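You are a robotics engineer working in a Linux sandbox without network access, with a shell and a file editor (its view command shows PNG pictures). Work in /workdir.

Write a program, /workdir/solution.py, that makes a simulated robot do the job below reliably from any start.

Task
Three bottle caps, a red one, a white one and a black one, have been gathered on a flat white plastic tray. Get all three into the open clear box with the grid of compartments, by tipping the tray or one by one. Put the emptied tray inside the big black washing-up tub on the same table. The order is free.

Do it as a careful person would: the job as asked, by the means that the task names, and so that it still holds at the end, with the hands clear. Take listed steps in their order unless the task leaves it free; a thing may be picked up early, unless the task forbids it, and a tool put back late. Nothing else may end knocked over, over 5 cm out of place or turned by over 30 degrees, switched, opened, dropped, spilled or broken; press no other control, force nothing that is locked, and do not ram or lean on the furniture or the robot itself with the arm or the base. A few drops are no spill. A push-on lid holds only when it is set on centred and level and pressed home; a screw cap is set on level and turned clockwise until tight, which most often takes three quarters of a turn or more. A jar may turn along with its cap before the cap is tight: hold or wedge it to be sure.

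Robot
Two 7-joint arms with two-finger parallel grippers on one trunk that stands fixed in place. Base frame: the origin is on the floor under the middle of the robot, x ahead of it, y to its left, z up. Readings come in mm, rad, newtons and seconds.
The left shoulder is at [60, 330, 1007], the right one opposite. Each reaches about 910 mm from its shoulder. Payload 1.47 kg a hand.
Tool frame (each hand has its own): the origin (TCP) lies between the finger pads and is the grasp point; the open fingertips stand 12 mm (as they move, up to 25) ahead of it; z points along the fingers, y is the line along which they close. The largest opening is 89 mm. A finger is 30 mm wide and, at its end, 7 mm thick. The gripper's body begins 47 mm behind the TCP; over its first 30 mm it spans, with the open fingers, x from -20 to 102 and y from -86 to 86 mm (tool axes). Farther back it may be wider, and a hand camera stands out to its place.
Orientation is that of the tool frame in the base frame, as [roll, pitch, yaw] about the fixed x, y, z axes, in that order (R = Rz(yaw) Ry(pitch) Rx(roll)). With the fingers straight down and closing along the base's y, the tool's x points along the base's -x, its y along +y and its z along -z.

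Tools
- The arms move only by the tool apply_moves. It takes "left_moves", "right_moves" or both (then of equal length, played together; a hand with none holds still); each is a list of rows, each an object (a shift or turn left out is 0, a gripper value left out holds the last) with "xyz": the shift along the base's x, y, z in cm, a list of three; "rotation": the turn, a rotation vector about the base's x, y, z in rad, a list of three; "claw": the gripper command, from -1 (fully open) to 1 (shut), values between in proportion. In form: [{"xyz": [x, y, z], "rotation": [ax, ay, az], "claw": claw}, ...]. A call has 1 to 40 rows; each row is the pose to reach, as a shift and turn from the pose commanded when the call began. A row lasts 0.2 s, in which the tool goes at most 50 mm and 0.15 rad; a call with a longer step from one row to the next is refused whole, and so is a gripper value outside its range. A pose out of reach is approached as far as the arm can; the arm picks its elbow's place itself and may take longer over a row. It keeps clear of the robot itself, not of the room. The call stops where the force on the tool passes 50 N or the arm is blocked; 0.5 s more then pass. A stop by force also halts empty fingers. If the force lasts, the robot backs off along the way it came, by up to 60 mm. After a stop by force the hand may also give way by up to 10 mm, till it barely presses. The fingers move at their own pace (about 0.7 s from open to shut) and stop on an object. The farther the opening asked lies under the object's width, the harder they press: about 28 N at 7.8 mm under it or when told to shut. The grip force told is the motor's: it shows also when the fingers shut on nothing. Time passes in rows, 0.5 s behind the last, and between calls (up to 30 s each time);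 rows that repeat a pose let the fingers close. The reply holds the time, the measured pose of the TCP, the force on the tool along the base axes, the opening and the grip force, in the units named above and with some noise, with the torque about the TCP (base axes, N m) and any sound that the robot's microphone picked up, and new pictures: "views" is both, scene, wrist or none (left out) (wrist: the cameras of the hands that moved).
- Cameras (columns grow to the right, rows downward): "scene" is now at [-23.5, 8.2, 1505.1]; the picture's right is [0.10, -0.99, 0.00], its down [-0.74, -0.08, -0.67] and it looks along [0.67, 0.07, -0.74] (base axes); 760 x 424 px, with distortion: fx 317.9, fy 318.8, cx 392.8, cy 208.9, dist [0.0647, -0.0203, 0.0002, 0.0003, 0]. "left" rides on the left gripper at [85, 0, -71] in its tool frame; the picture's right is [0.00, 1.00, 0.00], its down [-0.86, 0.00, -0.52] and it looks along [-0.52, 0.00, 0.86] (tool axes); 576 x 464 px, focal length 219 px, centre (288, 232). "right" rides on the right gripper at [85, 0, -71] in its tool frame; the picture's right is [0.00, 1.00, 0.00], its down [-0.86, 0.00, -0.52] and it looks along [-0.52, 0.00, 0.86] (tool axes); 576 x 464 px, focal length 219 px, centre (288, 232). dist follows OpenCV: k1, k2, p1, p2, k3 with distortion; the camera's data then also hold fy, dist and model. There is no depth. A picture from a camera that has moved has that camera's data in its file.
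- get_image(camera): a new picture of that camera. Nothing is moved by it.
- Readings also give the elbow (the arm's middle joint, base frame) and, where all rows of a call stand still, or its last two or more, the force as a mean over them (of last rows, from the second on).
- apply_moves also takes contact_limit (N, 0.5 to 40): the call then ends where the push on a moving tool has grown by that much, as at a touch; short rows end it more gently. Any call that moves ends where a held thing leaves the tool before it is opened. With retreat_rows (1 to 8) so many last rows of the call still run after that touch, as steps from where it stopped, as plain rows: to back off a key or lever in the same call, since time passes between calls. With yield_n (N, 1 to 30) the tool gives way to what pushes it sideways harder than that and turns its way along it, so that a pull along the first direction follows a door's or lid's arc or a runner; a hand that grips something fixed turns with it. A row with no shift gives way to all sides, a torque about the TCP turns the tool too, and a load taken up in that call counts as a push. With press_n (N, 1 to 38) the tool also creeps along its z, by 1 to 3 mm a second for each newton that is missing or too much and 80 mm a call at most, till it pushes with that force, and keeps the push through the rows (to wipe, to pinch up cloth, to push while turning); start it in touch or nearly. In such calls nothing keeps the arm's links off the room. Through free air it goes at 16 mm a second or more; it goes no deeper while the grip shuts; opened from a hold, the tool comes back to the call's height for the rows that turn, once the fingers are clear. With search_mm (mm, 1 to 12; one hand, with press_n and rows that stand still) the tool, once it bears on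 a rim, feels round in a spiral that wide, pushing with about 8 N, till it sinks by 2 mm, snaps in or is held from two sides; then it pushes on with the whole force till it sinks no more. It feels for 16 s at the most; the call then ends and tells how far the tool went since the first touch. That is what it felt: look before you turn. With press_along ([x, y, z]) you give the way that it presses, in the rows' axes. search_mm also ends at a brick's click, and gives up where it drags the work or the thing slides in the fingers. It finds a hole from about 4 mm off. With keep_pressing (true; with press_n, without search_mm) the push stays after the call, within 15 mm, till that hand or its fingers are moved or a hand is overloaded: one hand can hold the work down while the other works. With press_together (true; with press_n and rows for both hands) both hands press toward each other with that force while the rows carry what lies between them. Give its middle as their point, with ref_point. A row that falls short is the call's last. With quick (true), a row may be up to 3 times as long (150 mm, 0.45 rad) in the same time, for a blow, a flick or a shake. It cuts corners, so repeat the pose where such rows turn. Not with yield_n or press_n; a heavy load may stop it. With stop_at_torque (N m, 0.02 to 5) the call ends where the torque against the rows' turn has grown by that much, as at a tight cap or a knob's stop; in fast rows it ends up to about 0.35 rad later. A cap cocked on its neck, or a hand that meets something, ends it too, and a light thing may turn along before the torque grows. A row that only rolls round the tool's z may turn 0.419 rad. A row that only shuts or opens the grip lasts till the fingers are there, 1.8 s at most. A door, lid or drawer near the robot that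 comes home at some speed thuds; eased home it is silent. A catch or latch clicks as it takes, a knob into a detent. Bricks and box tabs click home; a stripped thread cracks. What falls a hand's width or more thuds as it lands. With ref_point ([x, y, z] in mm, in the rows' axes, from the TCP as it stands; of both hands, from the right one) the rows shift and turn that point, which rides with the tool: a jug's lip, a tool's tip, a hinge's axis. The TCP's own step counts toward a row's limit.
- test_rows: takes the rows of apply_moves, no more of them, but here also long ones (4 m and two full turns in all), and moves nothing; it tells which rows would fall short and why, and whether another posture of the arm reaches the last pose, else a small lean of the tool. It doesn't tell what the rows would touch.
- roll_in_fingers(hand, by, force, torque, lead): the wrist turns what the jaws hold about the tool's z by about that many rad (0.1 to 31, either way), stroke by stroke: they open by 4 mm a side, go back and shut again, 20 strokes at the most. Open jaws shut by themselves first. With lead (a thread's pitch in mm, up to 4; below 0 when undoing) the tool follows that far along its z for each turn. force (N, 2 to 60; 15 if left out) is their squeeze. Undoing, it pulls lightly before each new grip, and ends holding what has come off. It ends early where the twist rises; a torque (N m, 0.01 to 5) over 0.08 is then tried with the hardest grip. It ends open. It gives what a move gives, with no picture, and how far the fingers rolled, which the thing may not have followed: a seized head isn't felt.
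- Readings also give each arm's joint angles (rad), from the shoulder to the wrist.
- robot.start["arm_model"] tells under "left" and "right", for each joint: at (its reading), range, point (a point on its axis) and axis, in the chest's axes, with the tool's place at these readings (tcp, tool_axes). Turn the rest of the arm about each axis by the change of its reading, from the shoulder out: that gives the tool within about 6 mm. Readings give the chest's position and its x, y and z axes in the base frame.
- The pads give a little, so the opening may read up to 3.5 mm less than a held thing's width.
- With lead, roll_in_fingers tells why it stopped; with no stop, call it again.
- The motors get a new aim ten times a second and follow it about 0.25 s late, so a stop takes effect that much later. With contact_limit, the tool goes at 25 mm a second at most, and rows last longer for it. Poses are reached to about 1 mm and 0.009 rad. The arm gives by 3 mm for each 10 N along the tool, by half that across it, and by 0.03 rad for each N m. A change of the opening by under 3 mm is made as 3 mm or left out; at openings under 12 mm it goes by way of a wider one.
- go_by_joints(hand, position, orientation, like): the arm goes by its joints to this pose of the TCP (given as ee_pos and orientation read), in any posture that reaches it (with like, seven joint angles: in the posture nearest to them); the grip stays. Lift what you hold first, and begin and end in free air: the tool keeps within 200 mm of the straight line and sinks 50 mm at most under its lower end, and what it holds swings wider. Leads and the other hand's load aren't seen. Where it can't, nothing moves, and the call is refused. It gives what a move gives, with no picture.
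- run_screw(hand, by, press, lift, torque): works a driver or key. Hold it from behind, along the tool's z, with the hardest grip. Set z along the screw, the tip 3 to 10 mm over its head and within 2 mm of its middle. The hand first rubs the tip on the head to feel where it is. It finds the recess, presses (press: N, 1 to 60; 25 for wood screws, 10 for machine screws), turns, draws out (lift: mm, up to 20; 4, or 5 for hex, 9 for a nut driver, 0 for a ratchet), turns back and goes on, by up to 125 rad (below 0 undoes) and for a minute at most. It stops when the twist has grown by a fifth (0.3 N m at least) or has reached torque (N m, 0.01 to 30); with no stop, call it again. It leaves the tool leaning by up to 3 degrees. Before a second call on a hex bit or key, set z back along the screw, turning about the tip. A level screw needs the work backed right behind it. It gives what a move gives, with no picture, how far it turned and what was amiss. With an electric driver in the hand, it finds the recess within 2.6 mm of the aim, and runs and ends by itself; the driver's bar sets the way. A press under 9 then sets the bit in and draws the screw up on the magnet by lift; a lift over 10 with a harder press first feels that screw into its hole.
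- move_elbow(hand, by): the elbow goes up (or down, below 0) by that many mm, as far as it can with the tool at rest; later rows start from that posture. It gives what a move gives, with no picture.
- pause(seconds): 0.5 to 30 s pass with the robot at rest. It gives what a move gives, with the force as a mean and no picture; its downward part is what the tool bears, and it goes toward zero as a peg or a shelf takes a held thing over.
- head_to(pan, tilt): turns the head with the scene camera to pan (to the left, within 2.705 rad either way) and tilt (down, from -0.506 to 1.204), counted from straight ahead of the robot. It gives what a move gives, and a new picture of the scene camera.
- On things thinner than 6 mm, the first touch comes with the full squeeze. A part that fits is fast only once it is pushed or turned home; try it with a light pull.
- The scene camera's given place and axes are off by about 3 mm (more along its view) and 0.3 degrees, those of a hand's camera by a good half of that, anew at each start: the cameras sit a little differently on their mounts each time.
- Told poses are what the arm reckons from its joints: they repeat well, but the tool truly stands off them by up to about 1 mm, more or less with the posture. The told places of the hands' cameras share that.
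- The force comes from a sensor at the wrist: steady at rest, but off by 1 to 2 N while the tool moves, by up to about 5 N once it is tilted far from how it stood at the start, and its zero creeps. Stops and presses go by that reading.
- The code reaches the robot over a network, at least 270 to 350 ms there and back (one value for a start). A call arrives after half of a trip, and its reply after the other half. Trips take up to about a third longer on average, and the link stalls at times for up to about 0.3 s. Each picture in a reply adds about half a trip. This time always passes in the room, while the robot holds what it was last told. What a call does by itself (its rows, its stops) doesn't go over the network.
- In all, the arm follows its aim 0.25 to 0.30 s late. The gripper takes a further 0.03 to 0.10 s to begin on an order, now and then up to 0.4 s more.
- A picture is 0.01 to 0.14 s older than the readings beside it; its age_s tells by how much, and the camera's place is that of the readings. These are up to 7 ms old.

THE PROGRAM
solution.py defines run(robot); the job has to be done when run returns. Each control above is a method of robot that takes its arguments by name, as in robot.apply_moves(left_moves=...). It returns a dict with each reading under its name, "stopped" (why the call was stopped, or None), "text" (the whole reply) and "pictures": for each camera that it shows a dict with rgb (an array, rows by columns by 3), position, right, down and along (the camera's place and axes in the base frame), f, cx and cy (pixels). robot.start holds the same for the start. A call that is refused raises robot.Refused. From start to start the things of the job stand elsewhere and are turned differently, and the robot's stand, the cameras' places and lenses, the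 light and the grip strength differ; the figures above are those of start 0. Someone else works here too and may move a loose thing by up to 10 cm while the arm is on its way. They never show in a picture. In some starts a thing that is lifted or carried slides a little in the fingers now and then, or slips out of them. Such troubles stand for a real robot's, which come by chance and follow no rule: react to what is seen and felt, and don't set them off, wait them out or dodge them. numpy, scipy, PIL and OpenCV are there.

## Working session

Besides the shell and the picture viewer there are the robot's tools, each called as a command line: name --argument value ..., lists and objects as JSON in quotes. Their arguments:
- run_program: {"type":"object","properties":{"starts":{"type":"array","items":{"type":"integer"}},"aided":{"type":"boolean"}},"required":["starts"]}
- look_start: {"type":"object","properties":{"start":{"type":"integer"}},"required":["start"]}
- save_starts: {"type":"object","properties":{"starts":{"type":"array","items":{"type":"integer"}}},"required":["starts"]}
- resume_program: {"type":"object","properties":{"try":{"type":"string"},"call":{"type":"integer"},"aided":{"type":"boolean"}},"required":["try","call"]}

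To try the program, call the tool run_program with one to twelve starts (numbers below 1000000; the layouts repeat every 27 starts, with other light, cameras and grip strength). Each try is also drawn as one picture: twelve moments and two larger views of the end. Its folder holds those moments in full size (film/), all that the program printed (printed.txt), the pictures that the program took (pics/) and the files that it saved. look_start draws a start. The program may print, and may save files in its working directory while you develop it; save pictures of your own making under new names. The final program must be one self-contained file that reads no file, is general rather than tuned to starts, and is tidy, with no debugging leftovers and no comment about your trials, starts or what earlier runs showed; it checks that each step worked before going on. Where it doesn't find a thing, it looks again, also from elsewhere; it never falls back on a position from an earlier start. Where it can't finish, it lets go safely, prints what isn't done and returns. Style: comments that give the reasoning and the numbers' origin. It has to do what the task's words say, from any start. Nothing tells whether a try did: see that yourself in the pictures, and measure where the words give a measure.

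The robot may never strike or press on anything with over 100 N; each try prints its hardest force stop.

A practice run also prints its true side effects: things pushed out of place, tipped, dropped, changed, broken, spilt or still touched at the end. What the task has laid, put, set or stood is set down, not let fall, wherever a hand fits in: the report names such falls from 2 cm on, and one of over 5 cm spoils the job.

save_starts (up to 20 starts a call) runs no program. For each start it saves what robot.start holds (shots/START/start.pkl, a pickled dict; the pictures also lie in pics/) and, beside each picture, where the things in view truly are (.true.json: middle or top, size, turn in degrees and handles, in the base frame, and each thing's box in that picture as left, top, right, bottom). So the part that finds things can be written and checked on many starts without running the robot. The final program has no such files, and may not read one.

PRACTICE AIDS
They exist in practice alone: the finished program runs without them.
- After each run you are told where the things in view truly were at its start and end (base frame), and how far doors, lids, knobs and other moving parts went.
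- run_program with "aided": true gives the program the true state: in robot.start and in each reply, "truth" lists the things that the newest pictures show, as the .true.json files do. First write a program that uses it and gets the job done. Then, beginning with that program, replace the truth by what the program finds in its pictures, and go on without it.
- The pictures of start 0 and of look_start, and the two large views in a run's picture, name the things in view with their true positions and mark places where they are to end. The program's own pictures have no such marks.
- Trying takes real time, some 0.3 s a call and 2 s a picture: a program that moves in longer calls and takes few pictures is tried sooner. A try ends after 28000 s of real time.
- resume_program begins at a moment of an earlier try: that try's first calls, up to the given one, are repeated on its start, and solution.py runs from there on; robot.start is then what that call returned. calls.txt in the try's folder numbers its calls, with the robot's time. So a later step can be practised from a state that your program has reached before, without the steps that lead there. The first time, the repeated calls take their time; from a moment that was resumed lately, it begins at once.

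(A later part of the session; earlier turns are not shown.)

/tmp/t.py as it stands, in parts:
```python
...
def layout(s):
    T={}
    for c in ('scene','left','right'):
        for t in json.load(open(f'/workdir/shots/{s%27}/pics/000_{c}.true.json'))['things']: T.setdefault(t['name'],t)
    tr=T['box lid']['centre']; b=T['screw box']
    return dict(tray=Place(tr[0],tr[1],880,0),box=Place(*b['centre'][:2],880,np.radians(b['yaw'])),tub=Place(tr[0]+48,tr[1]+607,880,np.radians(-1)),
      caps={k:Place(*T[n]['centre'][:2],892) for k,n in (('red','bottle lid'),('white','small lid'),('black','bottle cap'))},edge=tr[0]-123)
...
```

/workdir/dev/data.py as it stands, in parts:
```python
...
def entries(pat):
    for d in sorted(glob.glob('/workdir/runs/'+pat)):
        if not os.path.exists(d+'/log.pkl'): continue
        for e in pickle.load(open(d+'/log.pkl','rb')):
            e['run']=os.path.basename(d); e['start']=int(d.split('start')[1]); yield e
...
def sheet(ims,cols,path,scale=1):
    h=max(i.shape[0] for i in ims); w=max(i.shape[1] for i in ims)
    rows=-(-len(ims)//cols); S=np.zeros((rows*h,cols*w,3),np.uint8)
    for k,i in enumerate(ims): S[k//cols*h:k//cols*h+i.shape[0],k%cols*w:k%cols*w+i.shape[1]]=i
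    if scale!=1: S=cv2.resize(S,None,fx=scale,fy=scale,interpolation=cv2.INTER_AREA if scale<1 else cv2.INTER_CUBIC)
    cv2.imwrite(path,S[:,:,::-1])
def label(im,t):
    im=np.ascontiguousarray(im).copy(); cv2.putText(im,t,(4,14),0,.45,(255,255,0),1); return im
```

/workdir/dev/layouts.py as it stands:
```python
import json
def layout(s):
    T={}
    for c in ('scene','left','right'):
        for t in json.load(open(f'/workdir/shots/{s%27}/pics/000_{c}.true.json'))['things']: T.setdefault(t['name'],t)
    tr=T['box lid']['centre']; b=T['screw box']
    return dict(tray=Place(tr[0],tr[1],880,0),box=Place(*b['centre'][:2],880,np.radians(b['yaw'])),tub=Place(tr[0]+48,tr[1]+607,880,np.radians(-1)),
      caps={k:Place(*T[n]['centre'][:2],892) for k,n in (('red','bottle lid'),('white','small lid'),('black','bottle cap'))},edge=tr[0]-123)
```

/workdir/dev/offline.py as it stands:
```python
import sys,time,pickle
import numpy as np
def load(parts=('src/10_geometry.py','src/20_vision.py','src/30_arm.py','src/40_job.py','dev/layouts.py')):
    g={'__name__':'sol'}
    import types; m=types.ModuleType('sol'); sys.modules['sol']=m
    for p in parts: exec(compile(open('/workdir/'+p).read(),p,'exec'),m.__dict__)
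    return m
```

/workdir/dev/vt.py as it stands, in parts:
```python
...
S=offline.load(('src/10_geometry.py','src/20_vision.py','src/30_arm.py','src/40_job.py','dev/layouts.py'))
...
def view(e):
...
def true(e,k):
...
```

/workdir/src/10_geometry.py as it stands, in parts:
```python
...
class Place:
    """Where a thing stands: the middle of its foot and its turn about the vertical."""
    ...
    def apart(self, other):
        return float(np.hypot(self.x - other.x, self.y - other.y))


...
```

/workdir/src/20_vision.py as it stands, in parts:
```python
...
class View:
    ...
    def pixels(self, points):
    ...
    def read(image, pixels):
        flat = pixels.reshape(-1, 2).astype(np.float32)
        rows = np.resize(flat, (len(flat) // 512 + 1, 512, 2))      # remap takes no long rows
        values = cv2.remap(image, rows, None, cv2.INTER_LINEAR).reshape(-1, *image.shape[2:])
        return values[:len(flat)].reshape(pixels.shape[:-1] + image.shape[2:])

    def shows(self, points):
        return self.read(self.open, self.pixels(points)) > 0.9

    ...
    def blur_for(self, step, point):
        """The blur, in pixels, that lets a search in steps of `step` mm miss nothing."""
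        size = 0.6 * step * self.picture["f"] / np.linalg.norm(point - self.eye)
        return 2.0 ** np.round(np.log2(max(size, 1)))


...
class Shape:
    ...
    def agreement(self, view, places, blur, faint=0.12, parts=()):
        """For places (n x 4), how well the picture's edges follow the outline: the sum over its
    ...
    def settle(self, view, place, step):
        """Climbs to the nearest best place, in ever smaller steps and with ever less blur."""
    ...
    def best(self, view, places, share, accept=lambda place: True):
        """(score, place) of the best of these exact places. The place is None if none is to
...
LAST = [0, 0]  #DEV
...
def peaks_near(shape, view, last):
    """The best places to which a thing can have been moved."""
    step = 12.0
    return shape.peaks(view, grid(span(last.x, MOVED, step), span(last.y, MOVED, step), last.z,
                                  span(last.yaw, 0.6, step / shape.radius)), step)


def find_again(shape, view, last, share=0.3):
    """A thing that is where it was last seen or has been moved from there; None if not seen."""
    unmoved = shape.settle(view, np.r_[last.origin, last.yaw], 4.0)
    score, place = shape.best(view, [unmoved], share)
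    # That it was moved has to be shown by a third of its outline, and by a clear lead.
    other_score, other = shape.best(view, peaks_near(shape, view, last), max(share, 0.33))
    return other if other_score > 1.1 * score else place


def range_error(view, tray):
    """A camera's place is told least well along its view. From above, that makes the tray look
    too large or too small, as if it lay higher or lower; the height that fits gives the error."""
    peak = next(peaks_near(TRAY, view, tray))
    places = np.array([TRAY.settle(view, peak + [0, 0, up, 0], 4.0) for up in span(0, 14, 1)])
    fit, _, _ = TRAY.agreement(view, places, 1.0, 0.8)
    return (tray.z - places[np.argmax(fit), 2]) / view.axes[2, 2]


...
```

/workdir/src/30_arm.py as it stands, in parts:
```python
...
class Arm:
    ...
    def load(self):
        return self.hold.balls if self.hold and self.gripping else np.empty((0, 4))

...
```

```bash
cd /workdir; sed -n 420,700p src/40_job.py
```

```text
                break
        else:
            raise Setback("the box does not stay put")
        arm.move(self.over_box(at, local))
        p, R = self.box.to_base(at), self.box.axes @ local
        if arm.feel((p, R), force=3, step=3):
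            # Cap or finger has met a screw or a partition: ease off, so as not to drag the box.
            if arm.pose[0][2] - p[2] > 22:
                raise Setback(f"the {colour} cap did not go in")
            arm.move(arm.shifted(UP * 2))
        arm.fingers(max(arm.width, CAPS[colour][0]) + 4)
        arm.hold = None
        arm.move(self.over_box(at, local), step=10)
        if cell_with_cap(arm.look(), colour, self.box, [cell]) is None:
            raise Setback(f"the {colour} cap is not seen in its compartment")
        self.cell_of[colour] = cell

    def move_cap(self, colour):
        """After a setback the hand is emptied and the cap is looked for afresh."""
        arm, lost_at = self.right, self.tray.origin
        for _ in range(4):
            if colour not in self.caps:
                self.search_cap(colour, lost_at)
            if colour not in self.caps:     # it is in the box, or nowhere to be seen
                return
            try:
                return self.put_cap(colour, self.take_cap(colour))
            except Setback as why:
                print(why)
                arm.back_off(UP * 30)
                self.let_go(arm)
                self.caps.pop(colour, None)
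                lost_at = arm.pose[0]

    def move_caps(self):
        """In up to three rounds: a cap that others hem in may be free once they are gone."""
        for _ in range(3):
            try:
                self.caps = {}
                self.note_caps(self.survey())
                for colour in self.caps_to_do():
                    self.move_cap(colour)
            except Setback as why:
                print(why)
            if not self.caps_to_do():
                return
            self.withdraw(self.right)

    # ---------------------------------------------------------------- the tray
    def tray_grip(self, tray):
        """The left hand's hold on the side of the tray that overhangs, or None:
        (the tray's place turned to face the table, its half sizes, the fingers' slant).
        Slanted fingers keep the wrist off the robot's other arm."""
        tray, half = facing(tray, self.edge.yaw)
        blocks = self.room(tray=False) + [RIGHT_SHOULDER_BLOCK]
        for slant in np.radians([38, 45, 30, 52, 20, 10]):
            p, R = tray.to_base(grip_point(half)), tray.axes @ hand_level(slant)
            poses = np.array([p, p - 65 * R[:, 2]]), np.array([R, R])
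            if clearance("left", *poses, hand_balls(60), blocks).min() > 7:
                return tray, half, slant
        return None

    def slide_is_clear(self, start, end):
        rim = tray_balls(facing(self.tray, start.yaw)[1])[:, :3]
        swept = np.vstack([(1 - k) * start.to_base(rim) + k * end.to_base(rim) for k in np.linspace(0.2, 1, 9)])
        return not (within(self.box, BOX_HALF, swept, 12).any() or within(self.tub, TUB_HALF, swept).any())

    def next_slide(self):
        """Where to slide the tray next on its way to a place at the edge that the left hand
        can take it from: straight out if it can, else first along the table."""
        tray, half = facing(self.tray, self.edge.yaw)
        deep, along, _ = self.edge.to_local(tray.origin)
        # Its middle stays 34 mm or more inside the edge, so that it cannot tip.
        goal_deep = half[0] - OVERHANG

        def at(x, y, yaw):
            return Place(*self.edge.to_base([x, y, 0]), yaw)

        for aside in sorted(range(-400, 401, 20), key=abs):
            goal = at(goal_deep, along + aside, self.edge.yaw)
            if not self.tray_grip(at(goal_deep + 5, along + aside, self.edge.yaw)):
                continue
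            for corner in (at(deep, along + aside, tray.yaw), at(goal_deep, along, self.edge.yaw)):
                if self.slide_is_clear(tray, corner) and self.slide_is_clear(corner, goal):
                    return corner if corner.apart(tray) > 8 else goal
        raise Setback("no way to slide the tray to the table's edge")

    def slide_tray(self, goal):
        """Sets two fingertips down behind the tray and draws it along. With two points on a
        straight side it follows the hand, also round a curve of 200 mm radius."""
        arm, width = self.right, 64.0
        shift = goal.origin - self.tray.origin
        tray, half = facing(self.tray, np.arctan2(-shift[1], -shift[0]))
        most = np.linalg.norm(shift) / 200
        goal = replace(goal, yaw=tray.yaw + np.clip(wrap(goal.yaw - tray.yaw, np.pi / 2), -most, most))
        for tilt, yaw in product(np.radians([0, 8, -8, 16, -16, 24, -24, 32, 40]), (0, np.pi)):
            # The fingers' edges are 15 mm from their middle; they come down 14 mm behind the tray.
            local = hand_down(yaw, tilt)
            start, end = ((place.to_base(tips_at([half[0] + 15 + gap, 0, tip_drop(tilt) + 3], local, width)),
                           place.axes @ local) for place, gap in ((tray, 14), (goal, 12 * abs(np.sin(tilt)))))
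            poses = between(start, end, [0, 0, 0.25, 0.5, 0.75, 1, 1])
            poses[0][[0, -1]] += UP * 35
            if min(clearance("right", *poses, hand_balls(width), self.room(table=False, tray=False)).min(),
                   clearance("right", *poses, body_balls(width), self.room()).min()) > 10:
                break
        else:
            raise Setback("no room for the fingers behind the tray")
        p, R = start
        arm.travel((p + UP * 35, R), self.room(), width)
        arm.move((p + UP * 18, R), step=10)
        error = UP * self.feel_table(start, 3)
        arm.move((p + error, R))
        self.check_tray(may_be_hidden=True)
        arm.move((end[0] + error, end[1]), step=8)
        self.tray = Place(goal.x, goal.y, self.table_z, self.tray.yaw + goal.yaw - tray.yaw)
        arm.move(arm.shifted(goal.axes[:, 0] * 8 + UP * 35), step=10)

    def bring_tray_to_edge(self):
        for _ in range(6):
            if self.tray_grip(self.tray):
                return
            self.slide_tray(self.next_slide())
            self.look_at_tray()
        raise Setback("the tray would not come to the edge")

    def take_tray(self):
        """Tells the tray's half sizes as it is held, and the fingers' slant."""
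        arm = self.left
        tray, half, slant = self.tray_grip(self.tray)
        p, R = tray.to_base(grip_point(half)), tray.axes @ hand_level(slant)
        away = -65 * R[:, 2]
        arm.travel((p + away, R), self.room() + [RIGHT_SHOULDER_BLOCK], 60)
        self.check_tray()
        try:
            arm.move((p, R), step=5, touch=5)
            self.check_tray()
            arm.fingers(0)
            if not arm.gripping or arm.width > TRAY_THICK + 8:
                raise Setback("missed the tray")
        except Setback:
            arm.fingers(60)
            arm.back_off(p + away - arm.pose[0])
            raise
        rim = tray_balls(half)
        arm.hold = Hold(np.c_[(rim[:, :3] - grip_point(half)) @ hand_level(slant), rim[:, 3]], (p, R), 60, away)
        self.tray_lifted = True
        arm.move((p + UP * 25, R), step=8)
        return half, slant

    def lay_tray(self, half, slant):
        """The hand cannot lie level in the tub. So the tray's far side is stood on the floor
        by the left wall, the jaws open, and the near side rides down on the lower finger."""
        arm = self.left

        def slope(angle):
            return self.tub.axes @ about_z(np.pi / 2) @ turn([0, angle, 0])

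        def foot(short):
            return self.tub.to_base([0, TUB_FOOT[1] - short, TUB_FLOOR])

        def on_finger(short, angle, ramp, slant, bite, width=OPEN):
            """The tray at `angle`, its near side `bite` up from the tip of the lower finger,
            which slopes by `ramp`."""
            side = foot(short) + slope(angle) @ [-2 * half[0], -8, 0]
            R = slope(ramp) @ hand_level(slant)
            tip = side + slope(ramp) @ [bite, -bite * np.tan(slant), 0]
            return tip - R @ [0, width / 2, tip_ahead(width)], R

        for _ in range(3):      # the tub may be moved meanwhile
            self.tub = replace(self.tub, yaw=wrap(self.tub.yaw, np.pi))
            p = foot(15) + slope(STEEP) @ (grip_point(half) - [half[0], 0, 0])
            R = slope(STEEP) @ hand_level(slant)
            self.carry(arm, (p + self.tub.axes @ [0, -25, TUB_HIGH + 28], R))
            seen = find_again(TUB, self.head_view(), self.tub)
            if seen is None or seen.apart(self.tub) < 18:
                break
            self.tub = seen
        else:
            raise Setback("the tub does not stay put")
        try:
            # The tray may have slid out by most of the bite, so the last 35 mm are felt.
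            arm.move((p + self.tub.axes @ [0, -18, 33], R), step=5, touch=5)
            arm.feel((p - UP * 3, R), force=2.5)
            arm.fingers(17)
            arm.hold = None
            widths = np.linspace(17, OPEN, 10).tolist()
            arm.play([on_finger(15, STEEP, STEEP, slant, BITE, width) for width in widths], widths)
            # The finger slopes little while the tray is high, so that it does not push the tray
            # away; at the end it stands steeper, to keep the hand's linkage off the right wall.
            deg = np.pi / 180
            stages = np.array([[15, STEEP, STEEP, slant, BITE],
                               [9, 30 * deg, 54 * deg, min(slant, 28 * deg), BITE],
                               [7, 11 * deg, 60 * deg, 20 * deg, BITE],
                               [7, 6.5 * deg, 68 * deg, 20 * deg, 14]])
            arm.play([on_finger(*(a + (b - a) * k)) for a, b in zip(stages, stages[1:])
                      for k in np.linspace(0, 1, 13)[1:]])
            arm.move(arm.shifted(-30 * slope(68 * deg)[:, 0]), step=5)
        finally:
            arm.play(arm.line(arm.shifted(self.tub.axes @ [0, 20, 150]), 25))

    def check_tub(self):
        """With the hand camera from two heights, then with the head."""
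        for distance in (300, 400):
            if tray_in_tub(self.look_down_at(self.left, self.tub.origin, distance), self.tub):
                return True
        self.withdraw(self.left)
        return tray_in_tub(self.head_view(), self.tub)

    def move_tray(self):
        """After a setback the tray is put back, if it is still held, and looked for afresh."""
        for attempt in range(5):
            try:
                view = self.survey() if attempt or self.caps_to_do() else self.look_at_tray()
                if any(within(self.tray, TRAY_HALF, cap.origin) for cap in self.note_caps(view).values()):
                    return print("a cap is still on the tray and would fall off it")
                self.bring_tray_to_edge()
                self.withdraw(self.right)
                self.lay_tray(*self.take_tray())
            except Setback as why:
                print(why)
                self.let_go(self.left)
                self.right.back_off(UP * 30)
                self.withdraw(self.right)
            self.tray_done = self.tray_lifted and self.check_tub()
            if self.tray_done:
                return
            self.withdraw(self.left)

    # ---------------------------------------------------------------- all of it
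    def do(self):
        if not self.left.park():    # the other arm may be in its way
            self.right.park()
            self.left.park()
        self.right.park()
        self.move_caps()
        self.move_tray()

    def finish(self):
        """Empties both hands and takes them clear."""
        for arm in (self.right, self.left):
            self.let_go(arm)
            self.withdraw(arm)


def run(robot):
    job = Job(robot)
    for part in (job.do, job.finish):
        try:
            part()
        except (Setback, robot.Refused) as why:
            print(f"stopped: {why}")
    undone = [f"the {colour} cap was not seen in the box" for colour in job.caps_to_do()]
    if not job.tray_done:
        undone.append("the tray was not seen lying in the tub")
    print("NOT DONE: " + "; ".join(undone) if undone else "Done: the caps are in the box, the tray is in the tub.")
```

```bash
cd /workdir; cat dev/spy.py dev/faults.py dev/vt.py; echo ------; cat /tmp/a4.py; echo -----; cat /tmp/b8.py; ls; ls tries 2>/dev/null | tail -30
```

```text
# ---- development only: logs every call, and saves every picture's truth
import pickle, time
TR={}; LOG=[]
MV=[]
def _upd(r):
    for t in r.get('truth',[]):
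        if t['name']=='bottle cap' and t.get('size')!=[32.0,32.0,20.0]: continue
        if t['name'] in('screw box','screw box latch','wash tub') and t['name'] in TR:
            a,b=(np.array(q.get('centre',q.get('top')),float) for q in(t,TR[t['name']]))
            if np.abs(a-b).max()>.5: MV.append(f"MOVED {t['name']} {a-b}")
        TR[t['name']]=t
class Spy:
    def __init__(s,r): s.r=r; s.start=r.start; s.Refused=r.Refused; _upd(r.start); s.f=open('log.txt','w'); s.n=0; s.rd=dict(r.start)
    def __getattr__(s,n):
        def f(**k):
            import sys
            fr=sys._getframe(1); st=[]
            while fr and len(st)<6: st.append(fr.f_code.co_name); fr=fr.f_back
            st=[a for a in st if a not in('play','look','head_picture','run','do','_run','<module>','_run_code')]
            s.n+=1
            try: r=getattr(s.r,n)(**k)
            except s.Refused as e:
                print(s.n,n,'REFUSED',e,file=s.f,flush=True); raise
            _upd(r)
            if 'left_ee_pos' in r:
                s.rd.update(r)
                h='left' if 'left_moves' in k or k.get('hand')=='left' else 'right'
                print(s.n,'<'.join(st[:3]),r['t'],h[0],r[h+'_ee_pos'],[round(a,1) for a in r[h+'_joint angles']],r[h+'_width'],r[h+'_grasp_force'],r[h+'_wrist_force'],(r['stopped'] or '')[:110],[l for l in r['text'].split('\n') if 'sound' in l or 'hear' in l] or '',file=s.f,flush=True)
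            elif n=='test_rows' and 'every row' not in r['text']: print(s.n,n,r['text'][:250],file=s.f,flush=True)
            while MV: print(s.n,MV.pop(0),file=s.f,flush=True)
            for c,pic in r.get('pictures',{}).items():
                print(s.n,'picture',c,'<'.join(st[:3]),file=s.f,flush=True)
                q={a:b for a,b in pic.items() if a!='rgb'}; q['png']=cv2.imencode('.png',pic['rgb'])[1]
                LOG.append(dict(n=s.n,cam=c,pic=q,why=st,truth={a:dict(b) for a,b in TR.items()},fresh=[t['name'] for t in r.get('truth',[])],
                   rd={a:b for a,b in s.rd.items() if a not in('pictures','truth','text','arm_model')}))
            return r
        return f
_run=run
def run(robot):
    t=time.process_time()
    try: _run(Spy(robot))
    finally:
        pickle.dump(LOG,open('log.pkl','wb')); print('cpu',round(time.process_time()-t))


# ---- development only: fault injection by falsifying the program's beliefs
def _faults(job_cls):
    def once(name, when, act):
        old=getattr(job_cls,name)
        def new(self,*a,**k):
            if name not in self.__dict__.setdefault('_done',set()) and when(self,*a):
                self._done.add(name); act(self,*a)
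            return old(self,*a,**k)
        setattr(job_cls,name,new)
    def rng(self,k): return np.random.default_rng(int(abs(self.robot.start['left_ee_pos'][0])*10+abs(self.robot.start['pictures']['scene']['position'][0])*1000)+k)
    def box(self,*a):
        r=rng(self,0); d=self.box.axes@[r.uniform(-60,60),-r.uniform(20,50),0]
        print('FAULT box',d.round()); self.box=replace(self.box.shifted(d),yaw=self.box.yaw+r.uniform(-.15,.15))
    def tub(self,*a):
        r=rng(self,1); d=np.r_[r.uniform(-60,30),r.uniform(-30,50),0]; print('FAULT tub',d.round()); self.tub=self.tub.shifted(d)
    def tray(self,*a):
        r=rng(self,2); d=np.r_[r.uniform(-40,60),r.uniform(-70,0),0]; print('FAULT tray',d.round()); self.tray=self.tray.shifted(d)
    def tray2(self,*a):
        r=rng(self,3); d=self.edge.axes@np.r_[0,r.choice([-1,1])*r.uniform(20,50),0]; t=self.tray; self.tray=t.shifted(d)
        if not self.tray_grip(self.tray): self.tray=t.shifted(-d)
        if not self.tray_grip(self.tray): self.tray=t
        print('FAULT tray at edge',d.round())
    def slip(self,*a):
        print('FAULT tray let slip'); self.left.fingers(50); self.left.back_off(self.left.hold.away); self.left.fingers(0)
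    once('put_cap',lambda s,*a:rng(s,5).random()<.7,box)
    once('lay_tray',lambda s,*a:True,lambda s,*a:(slip if rng(s,4).random()<.4 else tub)(s))
    once('bring_tray_to_edge',lambda s,*a:rng(s,6).random()<.6,tray)
    once('take_tray',lambda s,*a:rng(s,7).random()<.6,tray2)
_faults(Job)
import sys; sys.path.insert(0,'/workdir/dev')
from data import *
import offline,time
from scipy.spatial.transform import Rotation as Rot
S=offline.load(('src/10_geometry.py','src/20_vision.py','src/30_arm.py','src/40_job.py','dev/layouts.py'))
np.set_printoptions(precision=1,suppress=True,linewidth=200)
NAMES=dict(red='bottle lid',white='small lid',black='bottle cap')
def view(e):
    rd=e['rd']
    if e['cam']!='scene':
        h=e['cam']; p=np.array(rd[h+'_ee_pos']); R=Rot.from_euler('xyz',rd[h+'_orientation']).as_matrix(); w=rd[h+'_width']
        b=S.sight_balls(w)
        if rd[h+'_grasp_force']>5: b=np.vstack([b,[0,0,S.tip_ahead(w)-3,.6*w]])
        hid=np.c_[p+b[:,:3]@R.T,b[:,3]]
    else:
        arms=[S.Arm(None,h,rd) for h in('left','right')]
        if arms[0].gripping:
            rim=S.tray_balls(S.TRAY_HALF); arms[0].hold=S.Hold(np.c_[(rim[:,:3]-S.grip_point(S.TRAY_HALF))@S.hand_level(np.radians(38)),rim[:,3]],None,0,None)
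        hid=np.vstack([a.bulk() for a in arms])
    return S.View(pic(e),hid)
def true(e,k):
    T=e['truth']
    if k=='tray': t=T['box lid']; return S.Place(*t['centre'][:2],880,np.radians(t['yaw']+90))
    if k=='box': t=T['screw box']; return S.Place(*t['centre'][:2],880,np.radians(t['yaw']))
    if k=='tub':
        if 'wash tub' in T: t=T['wash tub']; return S.Place(*t['top'][:2],880,np.radians(t['yaw']+90))
        return S.layout(e['start'])['tub']
    if k=='edge': return S.Place(S.layout(e['start'])['edge'],0,880)
    t=T[NAMES[k]]; return S.Place(*t['centre'][:2],t['foot_top_z'][0])
def err(a,b,period):
    return 'NONE' if a is None else f"{a.x-b.x:5.1f} {a.y-b.y:5.1f} {np.degrees(S.wrap(a.yaw-b.yaw,period or 1)):5.1f}"
def draw(v,im,shape,pl,col,k=1):
    pts,al,face,side=shape.rims.transpose(1,0,2); eye=pl.to_local(v.eye)
    m=np.sign(((eye-pts)*face).sum(1))!=np.sign(((eye-pts)*side).sum(1))
    for q in v.pixels(pl.to_base(pts[m])): cv2.circle(im,(int((q[0]+.5)*k),int((q[1]+.5)*k)),1,col,-1)
------
# cap detectors against truth; prints only troubles, then statistics
import sys; sys.path.insert(0,'/workdir/dev')
from vt import *
import collections
from multiprocessing import Pool
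def info():
    if not S.INFO: return ('top',S.LAST[0],0,0,0,0)
    i=max(S.INFO); return (i[1],i[2],*i[4:])
def one(e):
    v=view(e); res=[]
    tray,box,tub,edge=(true(e,k) for k in('tray','box','tub','edge'))
    cells=e['why'][0]=='put_cap'
    if cells and e['rd']['right_grasp_force']>5: return res
    spots=S.table_spots(v,tray,box,tub,edge)
    for c in S.CAPS:
        if NAMES[c] not in e['truth']: continue
        b=true(e,c); T=e['truth'][NAMES[c]]; inbox=S.within(box,S.BOX_HALF,b.origin); vis=NAMES[c] in e['fresh'] and v.shows(b.origin+[0,0,12])
        S.INFO.clear()
        if cells:
            k=int(np.argmin(np.abs(S.CELLS-box.to_local(b.origin)[:2]).max(1))) if inbox else None
            a=S.cell_with_cap(v,c,box,list(range(6)))
            kind='ok' if a==k and k is not None else 'false' if a is not None else 'miss' if inbox and vis else None
            res.append((c,'cell',kind,info(),e['start'],e['n'],e['run'],''))
        else:
            a=S.find_cap(v,c,spots)
            kind='ok' if a and not inbox and a.apart(b)<8 else ('false' if vis or inbox else 'false?') if a else 'miss' if vis and not inbox else None
            res.append((c,('tray' if b.z>886 else 'table')+str(int(round(T.get('tilt',0)/90)*90)),kind,info(),e['start'],e['n'],e['run'],err(a,b,0)[:12] if a else ''))
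    return res
E=[e for pat in sys.argv[1:] for e in entries(pat) if e['cam']=='right' and e['truth'] and e['why'][0] in('look_down_at','take_cap','put_cap','_run_module_as_main')]
R=[r for rs in Pool(2).map(one,E) for r in rs if r[2]]
pickle.dump(R,open('/tmp/R.pkl','wb'))
G=collections.defaultdict(list)
for r in R: G[r[0],r[1],r[2],r[3][0] if r[2]!='miss' else ''].append(r)
for k in sorted(G):
    a=np.array([r[3][1:] for r in G[k]],float)
    print(*k,len(a),'' if k[2]=='miss' else ' '.join(f"[{lo:.2f} {hi:.2f}]" for lo,hi in zip(a.min(0),a.max(0))), [(r[4],r[5]) for r in G[k]][:8] if k[2]!='ok' else '')
-----
import sys; sys.path.insert(0,'/workdir/dev')
from vt import *
for e in entries('021_start208'):
    if 'search_cap' not in e['why'] or e['n']>204: continue
    v=view(e); b=true(e,'box'); t=true(e,'tray'); L=S.layout(208)
    S.LAST[:]=[0,0]
    r=S.find_again(S.BOX_NEAR,v,b,.5); l=np.round(S.LAST[:2],2).tolist()
    u=S.BOX_NEAR.settle(v,np.r_[b.origin,b.yaw],4.); f,s,c=S.BOX_NEAR.agreement(v,u[None],1.)
    tr=S.find_again(S.TRAY,v,t,.5)
    S.INFO.clear()
    w=S.find_cap(v,'white',S.table_spots(v,t,b,L['tub'],S.Place(L['edge'],0,880)))
    cell=S.cell_with_cap(v,'white',b,list(range(6)))
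    print(e['n'],'box',err(r,b,2*np.pi),l,'true',(f/np.maximum(s,1)).round(2).tolist(),(s/c).round(2).tolist(),'tray',err(tr,t,np.pi),'white',w and w.origin.round(),[i[1] for i in S.INFO],cell)
print(e['truth']['small lid'])
__pycache__
build.sh
dev
mont.py
pics
runs
shots
solution.py
src
start0
tab.py
```

```bash
cd /workdir; cat dev/data.py; ls runs | tr '\n' ' '; python3 - <<'E'
import re
p='src/20_vision.py'; s=open(p).read()
old=s[s.index('def find_again('):s.index('def range_error(')]
new='''def find_again(shape, view, last, share=0.3):
    """A thing that is where it was last seen or has been moved from there; None if not seen."""
    unmoved = [shape.settle(view, np.r_[last.origin, last.yaw], 4.0)]
    # That it was moved has to be shown by a third of its outline and by a clear lead, also over
    # an old place that barely shows. The box shifted by one compartment still agrees by 0.55.
    strict = replace(shape, least=max(shape.least, 0.62))
    score, moved = strict.best(view, peaks_near(shape, view, last), max(share, 0.33))
    return moved if score > 1.1 * shape.best(view, unmoved, 0)[0] else shape.best(view, unmoved, share)[1]


'''
open(p,'w').write(s.replace(old,new))
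E
cat > /tmp/c1.py <<'E'
# find_again with true and with falsified last places
import sys; sys.path.insert(0,'/workdir/dev')
from vt import *
import collections
from multiprocessing import Pool
def one(e):
    w=e['why']; res=[]
    if e['cam']=='right' and 'search_cap' in w: jobs=[('search box','box',S.BOX_NEAR,.5),('search tray','tray',S.TRAY,.5)]
    elif e['cam']=='right' and 'look_at_tray' in w: jobs=[('look tray','tray',S.TRAY,.3)]
    elif e['cam']=='right' and w[0]=='box_has_stayed' and e['rd']['right_ee_pos'][2]>1060: jobs=[('high box','box',S.BOX_NEAR,.3)]
    elif e['cam']=='scene' and 'lay_tray' in w: jobs=[('tub','tub',S.TUB,.3)]
    elif e['cam']=='scene' and 'check_tray' in w: jobs=[('check tray','tray',S.TRAY,.3)]
    else: return res
    v=view(e); r=np.random.default_rng(e['n']+e['start'])
    for name,k,sh,share in jobs:
        try: t=true(e,k)
        except KeyError: continue
        if k=='tray' and e['truth']['box lid']['centre'][2]>890: continue
        for moved in(0,1):
            a=r.uniform(0,6.28); d=r.uniform(25,95)*moved
            last=S.Place(t.x+d*np.cos(a),t.y+d*np.sin(a),t.z,t.yaw+moved*r.uniform(-.3,.3))
            S.LAST[:]=[0,0]
            f=S.find_again(sh,v,last,share)
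            u=sh.settle(v,np.r_[t.origin,t.yaw],4.); fi,s,c=sh.agreement(v,u[None],v.blur_for(2.5,u[:3]),parts=sh.parts)
            kind='none' if f is None else 'ok' if f.apart(t)<15 else 'stay' if f.apart(last)<15 else 'false'
            if kind=='none' and s[0]/c[0]<max(share,.33*moved): kind='hidden'
            res.append((name,moved,kind,e['run'],e['n'],round(float(fi[0]/max(s[0],1)),2),round(float(s[0]/c[0]),2),np.round(S.LAST[:2],2).tolist()))
    return res
E=[e for pat in sys.argv[1:] for e in entries(pat) if e['truth']]
R=[r for rs in Pool(2).map(one,E) for r in rs]
G=collections.defaultdict(list)
for r in R: G[r[:3]].append(r)
for k in sorted(G):
    a=np.array([r[5] for r in G[k]])
    print(k,len(a),'true agreement',np.percentile(a,[0,5,50]).round(2).tolist(),[r[3:] for r in G[k]][:8] if k[2] not in('ok','hidden') else '')
E
time python3 /tmp/c1.py '017*' '020*' '021*'
```

```text
import pickle,glob,numpy as np,cv2,os
def entries(pat):
    for d in sorted(glob.glob('/workdir/runs/'+pat)):
        if not os.path.exists(d+'/log.pkl'): continue
        for e in pickle.load(open(d+'/log.pkl','rb')):
            e['run']=os.path.basename(d); e['start']=int(d.split('start')[1]); yield e
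def pic(e):
    q=dict(e['pic']); q['rgb']=cv2.imdecode(q.pop('png'),1); return q
def sheet(ims,cols,path,scale=1):
    h=max(i.shape[0] for i in ims); w=max(i.shape[1] for i in ims)
    rows=-(-len(ims)//cols); S=np.zeros((rows*h,cols*w,3),np.uint8)
    for k,i in enumerate(ims): S[k//cols*h:k//cols*h+i.shape[0],k%cols*w:k%cols*w+i.shape[1]]=i
    if scale!=1: S=cv2.resize(S,None,fx=scale,fy=scale,interpolation=cv2.INTER_AREA if scale<1 else cv2.INTER_CUBIC)
    cv2.imwrite(path,S[:,:,::-1])
def label(im,t):
    im=np.ascontiguousarray(im).copy(); cv2.putText(im,t,(4,14),0,.45,(255,255,0),1); return im
003_start0 004_start0 005_start0 006_start0 007_start0 008_start0 009_start22 009_start4 010_start4 011_start1 011_start11 011_start14 011_start2 011_start22 011_start26 011_start4 011_start7 012_start27 012_start30 012_start32 012_start33 012_start35 012_start36 012_start37 012_start39 012_start40 012_start42 012_start43 012_start44 013_start100 013_start101 013_start102 013_start103 014_start54 014_start56 014_start59 015_start57 015_start81 016_start100 016_start102 016_start103 016_start104 016_start105 016_start106 016_start107 016_start112 017_start101 017_start107 017_start112 018_start108 018_start109 018_start110 018_start111 018_start113 018_start114 018_start115 018_start116 018_start117 018_start118 018_start119 018_start120 019_start121 019_start122 019_start123 019_start124 019_start125 019_start126 019_start127 019_start128 019_start129 019_start130 019_start131 019_start132 020_start200 020_start201 020_start202 020_start203 020_start204 020_start205 020_start206 020_start207 021_start200 021_start204 021_start208 021_start209 021_start210 021_start211 021_start212 021_start213 ('check tray', 0, 'ok') 57 true agreement [0.79, 0.9, 0.98] 
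('check tray', 1, 'ok') 57 true agreement [0.79, 0.9, 0.98] 
('high box', 0, 'none') 6 true agreement [0.34, 0.34, 0.38] [('020_start200', 55, 0.38, 0.83, [0, 0]), ('020_start200', 188, 0.34, 0.84, [0, 0]), ('020_start200', 220, 0.4, 0.85, [0, 0]), ('020_start200', 280, 0.39, 0.88, [0, 0]), ('020_start200', 312, 0.4, 0.88, [0, 0]), ('020_start200', 377, 0.36, 0.88, [0, 0])]
('high box', 0, 'ok') 11 true agreement [0.4, 0.4, 0.74] 
('high box', 1, 'none') 9 true agreement [0.34, 0.35, 0.4] [('020_start200', 55, 0.38, 0.83, [0, 0]), ('020_start200', 90, 0.42, 0.82, [0, 0]), ('020_start200', 188, 0.34, 0.84, [0, 0]), ('020_start200', 220, 0.4, 0.85, [0, 0]), ('020_start200', 252, 0.41, 0.84, [0, 0]), ('020_start200', 280, 0.39, 0.88, [0, 0]), ('020_start200', 312, 0.4, 0.88, [0, 0]), ('020_start200', 344, 0.4, 0.88, [0, 0])]
('high box', 1, 'ok') 8 true agreement [0.67, 0.69, 0.8] 
('look tray', 0, 'ok') 81 true agreement [0.67, 0.73, 0.98] 
('look tray', 1, 'ok') 81 true agreement [0.67, 0.73, 0.98] 
('search box', 0, 'hidden') 55 true agreement [0.0, 0.44, 0.55] 
('search box', 0, 'ok') 14 true agreement [0.79, 0.79, 0.88] 
('search box', 1, 'hidden') 55 true agreement [0.0, 0.44, 0.55] 
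('search box', 1, 'ok') 14 true agreement [0.79, 0.79, 0.88] 
('search tray', 0, 'hidden') 7 true agreement [0.0, 0.0, 0.39] 
('search tray', 0, 'none') 2 true agreement [0.49, 0.51, 0.74] [('021_start208', 72, 0.49, 0.6, [0, 0]), ('021_start208', 190, 0.98, 0.5, [0.98, 0.5])]
('search tray', 0, 'ok') 60 true agreement [0.61, 0.64, 0.97] 
('search tray', 1, 'hidden') 7 true agreement [0.0, 0.0, 0.39] 
('search tray', 1, 'none') 3 true agreement [0.49, 0.5, 0.61] [('021_start208', 72, 0.49, 0.6, [0, 0]), ('021_start208', 190, 0.98, 0.5, [0, 0]), ('021_start208', 196, 0.61, 0.55, [0, 0])]
('search tray', 1, 'ok') 59 true agreement [0.63, 0.76, 0.97] 
('tub', 0, 'false') 2 true agreement [0.26, 0.29, 0.59] [('020_start206', 108, 0.26, 0.73, [0.87, 0.84]), ('020_start206', 111, 0.92, 0.75, [0.92, 0.75])]
('tub', 0, 'ok') 25 true agreement [0.67, 0.8, 0.93] 
('tub', 1, 'false') 2 true agreement [0.26, 0.29, 0.59] [('020_start206', 108, 0.26, 0.73, [0.88, 0.83]), ('020_start206', 111, 0.92, 0.75, [0.92, 0.75])]
('tub', 1, 'ok') 25 true agreement [0.67, 0.8, 0.93] 
real	3m30.375s
user	6m38.934s
sys	0m14.570s
```

```bash
cd /workdir; grep -n "def find_again" -A 10 src/20_vision.py; cat runs/020_start206/printed.txt | tail -30; grep -n "MOVED" runs/020_start206/log.txt | head; python3 - <<'E'
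import sys; sys.path.insert(0,'/workdir/dev')
from vt import *
for e in entries('020_start206'):
    if e['n'] in(108,111):
        v=view(e); t=true(e,'tub'); f=S.find_again(S.TUB,v,t)
        print(e['n'],e['why'],'wash tub' in e['truth'],'wash tub' in e['fresh'],t,f,S.layout(206)['tub'])
E
```

```text
266:def find_again(shape, view, last, share=0.3):
267-    """A thing that is where it was last seen or has been moved from there; None if not seen."""
268-    unmoved = [shape.settle(view, np.r_[last.origin, last.yaw], 4.0)]
269-    # That it was moved has to be shown by a third of its outline and by a clear lead, also over
270-    # an old place that barely shows. The box shifted by one compartment still agrees by 0.55.
271-    strict = replace(shape, least=max(shape.least, 0.62))
272-    score, moved = strict.best(view, peaks_near(shape, view, last), max(share, 0.33))
273-    return moved if score > 1.1 * shape.best(view, unmoved, 0)[0] else shape.best(view, unmoved, share)[1]
274-
275-
276-def range_error(view, tray):
the white cap is not where it was
FAULT box [  3. -22.   0.]
check 0.7 [0.97 0.97]
check 0.0 [0.96 0.94]
check 1.1 [0.89 0.89]
FAULT tub [-23.  44.   0.]
Done: the caps are in the box, the tray is in the tub.
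cpu 32
108 ['head_view', 'lay_tray', 'new', 'move_tray'] True True Place(x=658.0, y=237.0, z=880, yaw=np.float64(-0.017453292519943295)) Place(x=np.float64(641.875), y=np.float64(226.875), z=np.float64(880.0), yaw=np.float64(0.009497829554638751)) Place(x=658.0, y=237.0, z=880, yaw=np.float64(-0.017453292519943295))
111 ['head_view', 'lay_tray', 'new', 'move_tray'] True True Place(x=658.0, y=237.0, z=880, yaw=np.float64(-0.017453292519943295)) Place(x=np.float64(643.0), y=np.float64(239.0), z=np.float64(880.0), yaw=np.float64(-0.01231974545811813)) Place(x=658.0, y=237.0, z=880, yaw=np.float64(-0.017453292519943295))
```

```bash
cd /workdir; python3 - <<'E'
import sys; sys.path.insert(0,'/workdir/dev')
from vt import *
E=pickle.load(open('/tmp/side.pkl','rb'))
print(len(E)); 
ims=[]
for e in E:
    T=e['truth']['small lid']; v=view(e); c=np.array(T['centre'],float)
    px=v.pixels(c); 
    print(e['run'],e['n'],e['cam'],e['why'][:2],T['centre'],T.get('yaw'),T.get('tilt'),v.shows(c),px.round(),round(np.linalg.norm(v.eye-c)))
    if v.shows(c) and e['cam']=='right':
        im=cv2.getRectSubPix(v.picture['rgb'],(90,90),tuple(map(float,px)))
        ims.append(label(cv2.resize(im,None,fx=2.5,fy=2.5,interpolation=cv2.INTER_CUBIC),f"{e['start']} {e['n']}"))
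sheet(ims[:24],6,'/tmp/o.png')
E
```

```text
47
014_start54 26 right ['look_down_at', 'odd_look'] [612.0, -265.0, 915.0] 87.0 90 True [287. 168.] 206
014_start54 29 right ['look_down_at', 'odd_look'] [612.0, -265.0, 915.0] 87.0 90 True [225. 222.] 218
014_start54 33 right ['_run_module_as_main'] [612.0, -265.0, 915.0] 87.0 90 True [288. 246.] 152
014_start54 35 right ['_run_module_as_main'] [612.0, -265.0, 915.0] 87.0 90 True [287. 316.] 109
021_start208 25 right ['look_down_at', 'search_cap'] [589.0, -385.0, 915.0] 73.0 90 True [304. 190.] 207
021_start208 30 right ['look_down_at', 'search_cap'] [589.0, -385.0, 915.0] 73.0 90 True [546. 232.] 328
021_start208 35 right ['look_down_at', 'search_cap'] [589.0, -385.0, 915.0] 73.0 90 True [265. 252.] 219
021_start208 38 right ['look_down_at', 'search_cap'] [589.0, -385.0, 915.0] 73.0 90 True [259. 222.] 211
021_start208 41 right ['look_down_at', 'search_cap'] [589.0, -385.0, 915.0] 73.0 90 True [461. 256.] 281
021_start208 47 right ['look_down_at', 'search_cap'] [589.0, -385.0, 915.0] 73.0 90 True [281. 372.] 300
021_start208 54 right ['take_cap', 'move_cap'] [589.0, -385.0, 915.0] 73.0 90 False [689. 541.] 392
021_start208 59 right ['look_down_at', 'search_cap'] [589.0, -385.0, 915.0] 73.0 90 False [523. 412.] 375
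021_start208 63 right ['look_down_at', 'search_cap'] [589.0, -385.0, 915.0] 73.0 90 True [452. 275.] 282
021_start208 67 right ['look_down_at', 'search_cap'] [589.0, -385.0, 915.0] 73.0 90 True [265. 254.] 220
021_start208 72 right ['look_down_at', 'search_cap'] [589.0, -385.0, 915.0] 73.0 90 True [543. 316.] 338
021_start208 75 right ['look_down_at', 'search_cap'] [589.0, -385.0, 915.0] 73.0 90 False [333. 561.] 443
021_start208 78 right ['look_down_at', 'search_cap'] [589.0, -385.0, 915.0] 73.0 90 True [462. 258.] 278
021_start208 81 right ['look_down_at', 'search_cap'] [589.0, -385.0, 915.0] 73.0 90 False [483. 411.] 423
021_start208 86 right ['look_down_at', 'search_cap'] [589.0, -385.0, 915.0] 73.0 90 True [282. 372.] 301
021_start208 90 right ['look_down_at', 'search_cap'] [589.0, -385.0, 915.0] 73.0 90 True [243. 322.] 260
021_start208 96 right ['look_down_at', 'search_cap'] [589.0, -385.0, 915.0] 73.0 90 True [485. 294.] 316
021_start208 101 right ['look_down_at', 'search_cap'] [589.0, -385.0, 915.0] 73.0 90 True [265. 255.] 219
021_start208 105 right ['look_down_at', 'search_cap'] [589.0, -385.0, 915.0] 73.0 90 True [280. 372.] 301
021_start208 110 right ['take_cap', 'move_cap'] [589.0, -385.0, 915.0] 73.0 90 False [367. 291.] 207
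021_start208 113 right ['take_cap', 'move_cap'] [589.0, -385.0, 915.0] 73.0 90 False [396. 358.] 174
021_start208 127 right ['put_cap', 'new'] [589.0, -385.0, 915.0] 73.0 90 True [498. 331.] 306
021_start208 134 right ['take_cap', 'move_cap'] [589.0, -385.0, 915.0] 73.0 90 True [269. 340.] 239
021_start208 137 right ['take_cap', 'move_cap'] [589.0, -385.0, 915.0] 73.0 90 False [262. 407.] 209
021_start208 151 right ['put_cap', 'new'] [589.0, -385.0, 915.0] 73.0 90 False [474. 383.] 351
021_start208 159 right ['look_down_at', 'look_at_tray'] [589.0, -385.0, 915.0] 73.0 90 True [257. 218.] 242
021_start208 162 right ['look_down_at', 'search_cap'] [589.0, -385.0, 915.0] 73.0 90 True [264. 251.] 219
021_start208 167 right ['look_down_at', 'search_cap'] [589.0, -385.0, 915.0] 73.0 90 True [486. 295.] 317
021_start208 171 right ['look_down_at', 'search_cap'] [589.0, -385.0, 915.0] 73.0 90 True [264. 251.] 219
021_start208 174 right ['look_down_at', 'search_cap'] [589.0, -385.0, 915.0] 73.0 90 True [259. 222.] 212
021_start208 177 right ['look_down_at', 'search_cap'] [589.0, -385.0, 915.0] 73.0 90 True [282. 372.] 301
021_start208 180 right ['look_down_at', 'search_cap'] [589.0, -385.0, 915.0] 73.0 90 True [ 97. 323.] 329
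021_start208 183 right ['look_down_at', 'search_cap'] [589.0, -385.0, 915.0] 73.0 90 True [462. 257.] 280
021_start208 190 right ['look_down_at', 'search_cap'] [589.0, -385.0, 915.0] 73.0 90 False [144. 463.] 366
021_start208 196 right ['look_down_at', 'search_cap'] [589.0, -385.0, 915.0] 73.0 90 False [583. 248.] 345
021_start208 199 right ['look_down_at', 'search_cap'] [589.0, -385.0, 915.0] 73.0 90 False [482. 412.] 421
021_start208 202 right ['look_down_at', 'search_cap'] [589.0, -385.0, 915.0] 73.0 90 False [333. 562.] 442
021_start208 206 right ['look_down_at', 'look_at_tray'] [594.0, -404.0, 915.0] -102.0 90 True [278. 214.] 240
021_start208 209 right ['look_down_at', 'look_at_tray'] [594.0, -404.0, 915.0] -102.0 90 True [248. 217.] 242
021_start208 224 right ['look_down_at', 'look_at_tray'] [594.0, -404.0, 915.0] -102.0 90 True [248. 216.] 243
021_start208 231 right ['look_down_at', 'look_at_tray'] [594.0, -404.0, 915.0] -102.0 90 True [247. 218.] 245
021_start208 238 right ['look_down_at', 'look_at_tray'] [594.0, -404.0, 915.0] -102.0 90 True [248. 218.] 244
021_start208 245 right ['look_down_at', 'look_at_tray'] [594.0, -404.0, 915.0] -102.0 90 True [247. 217.] 243
```

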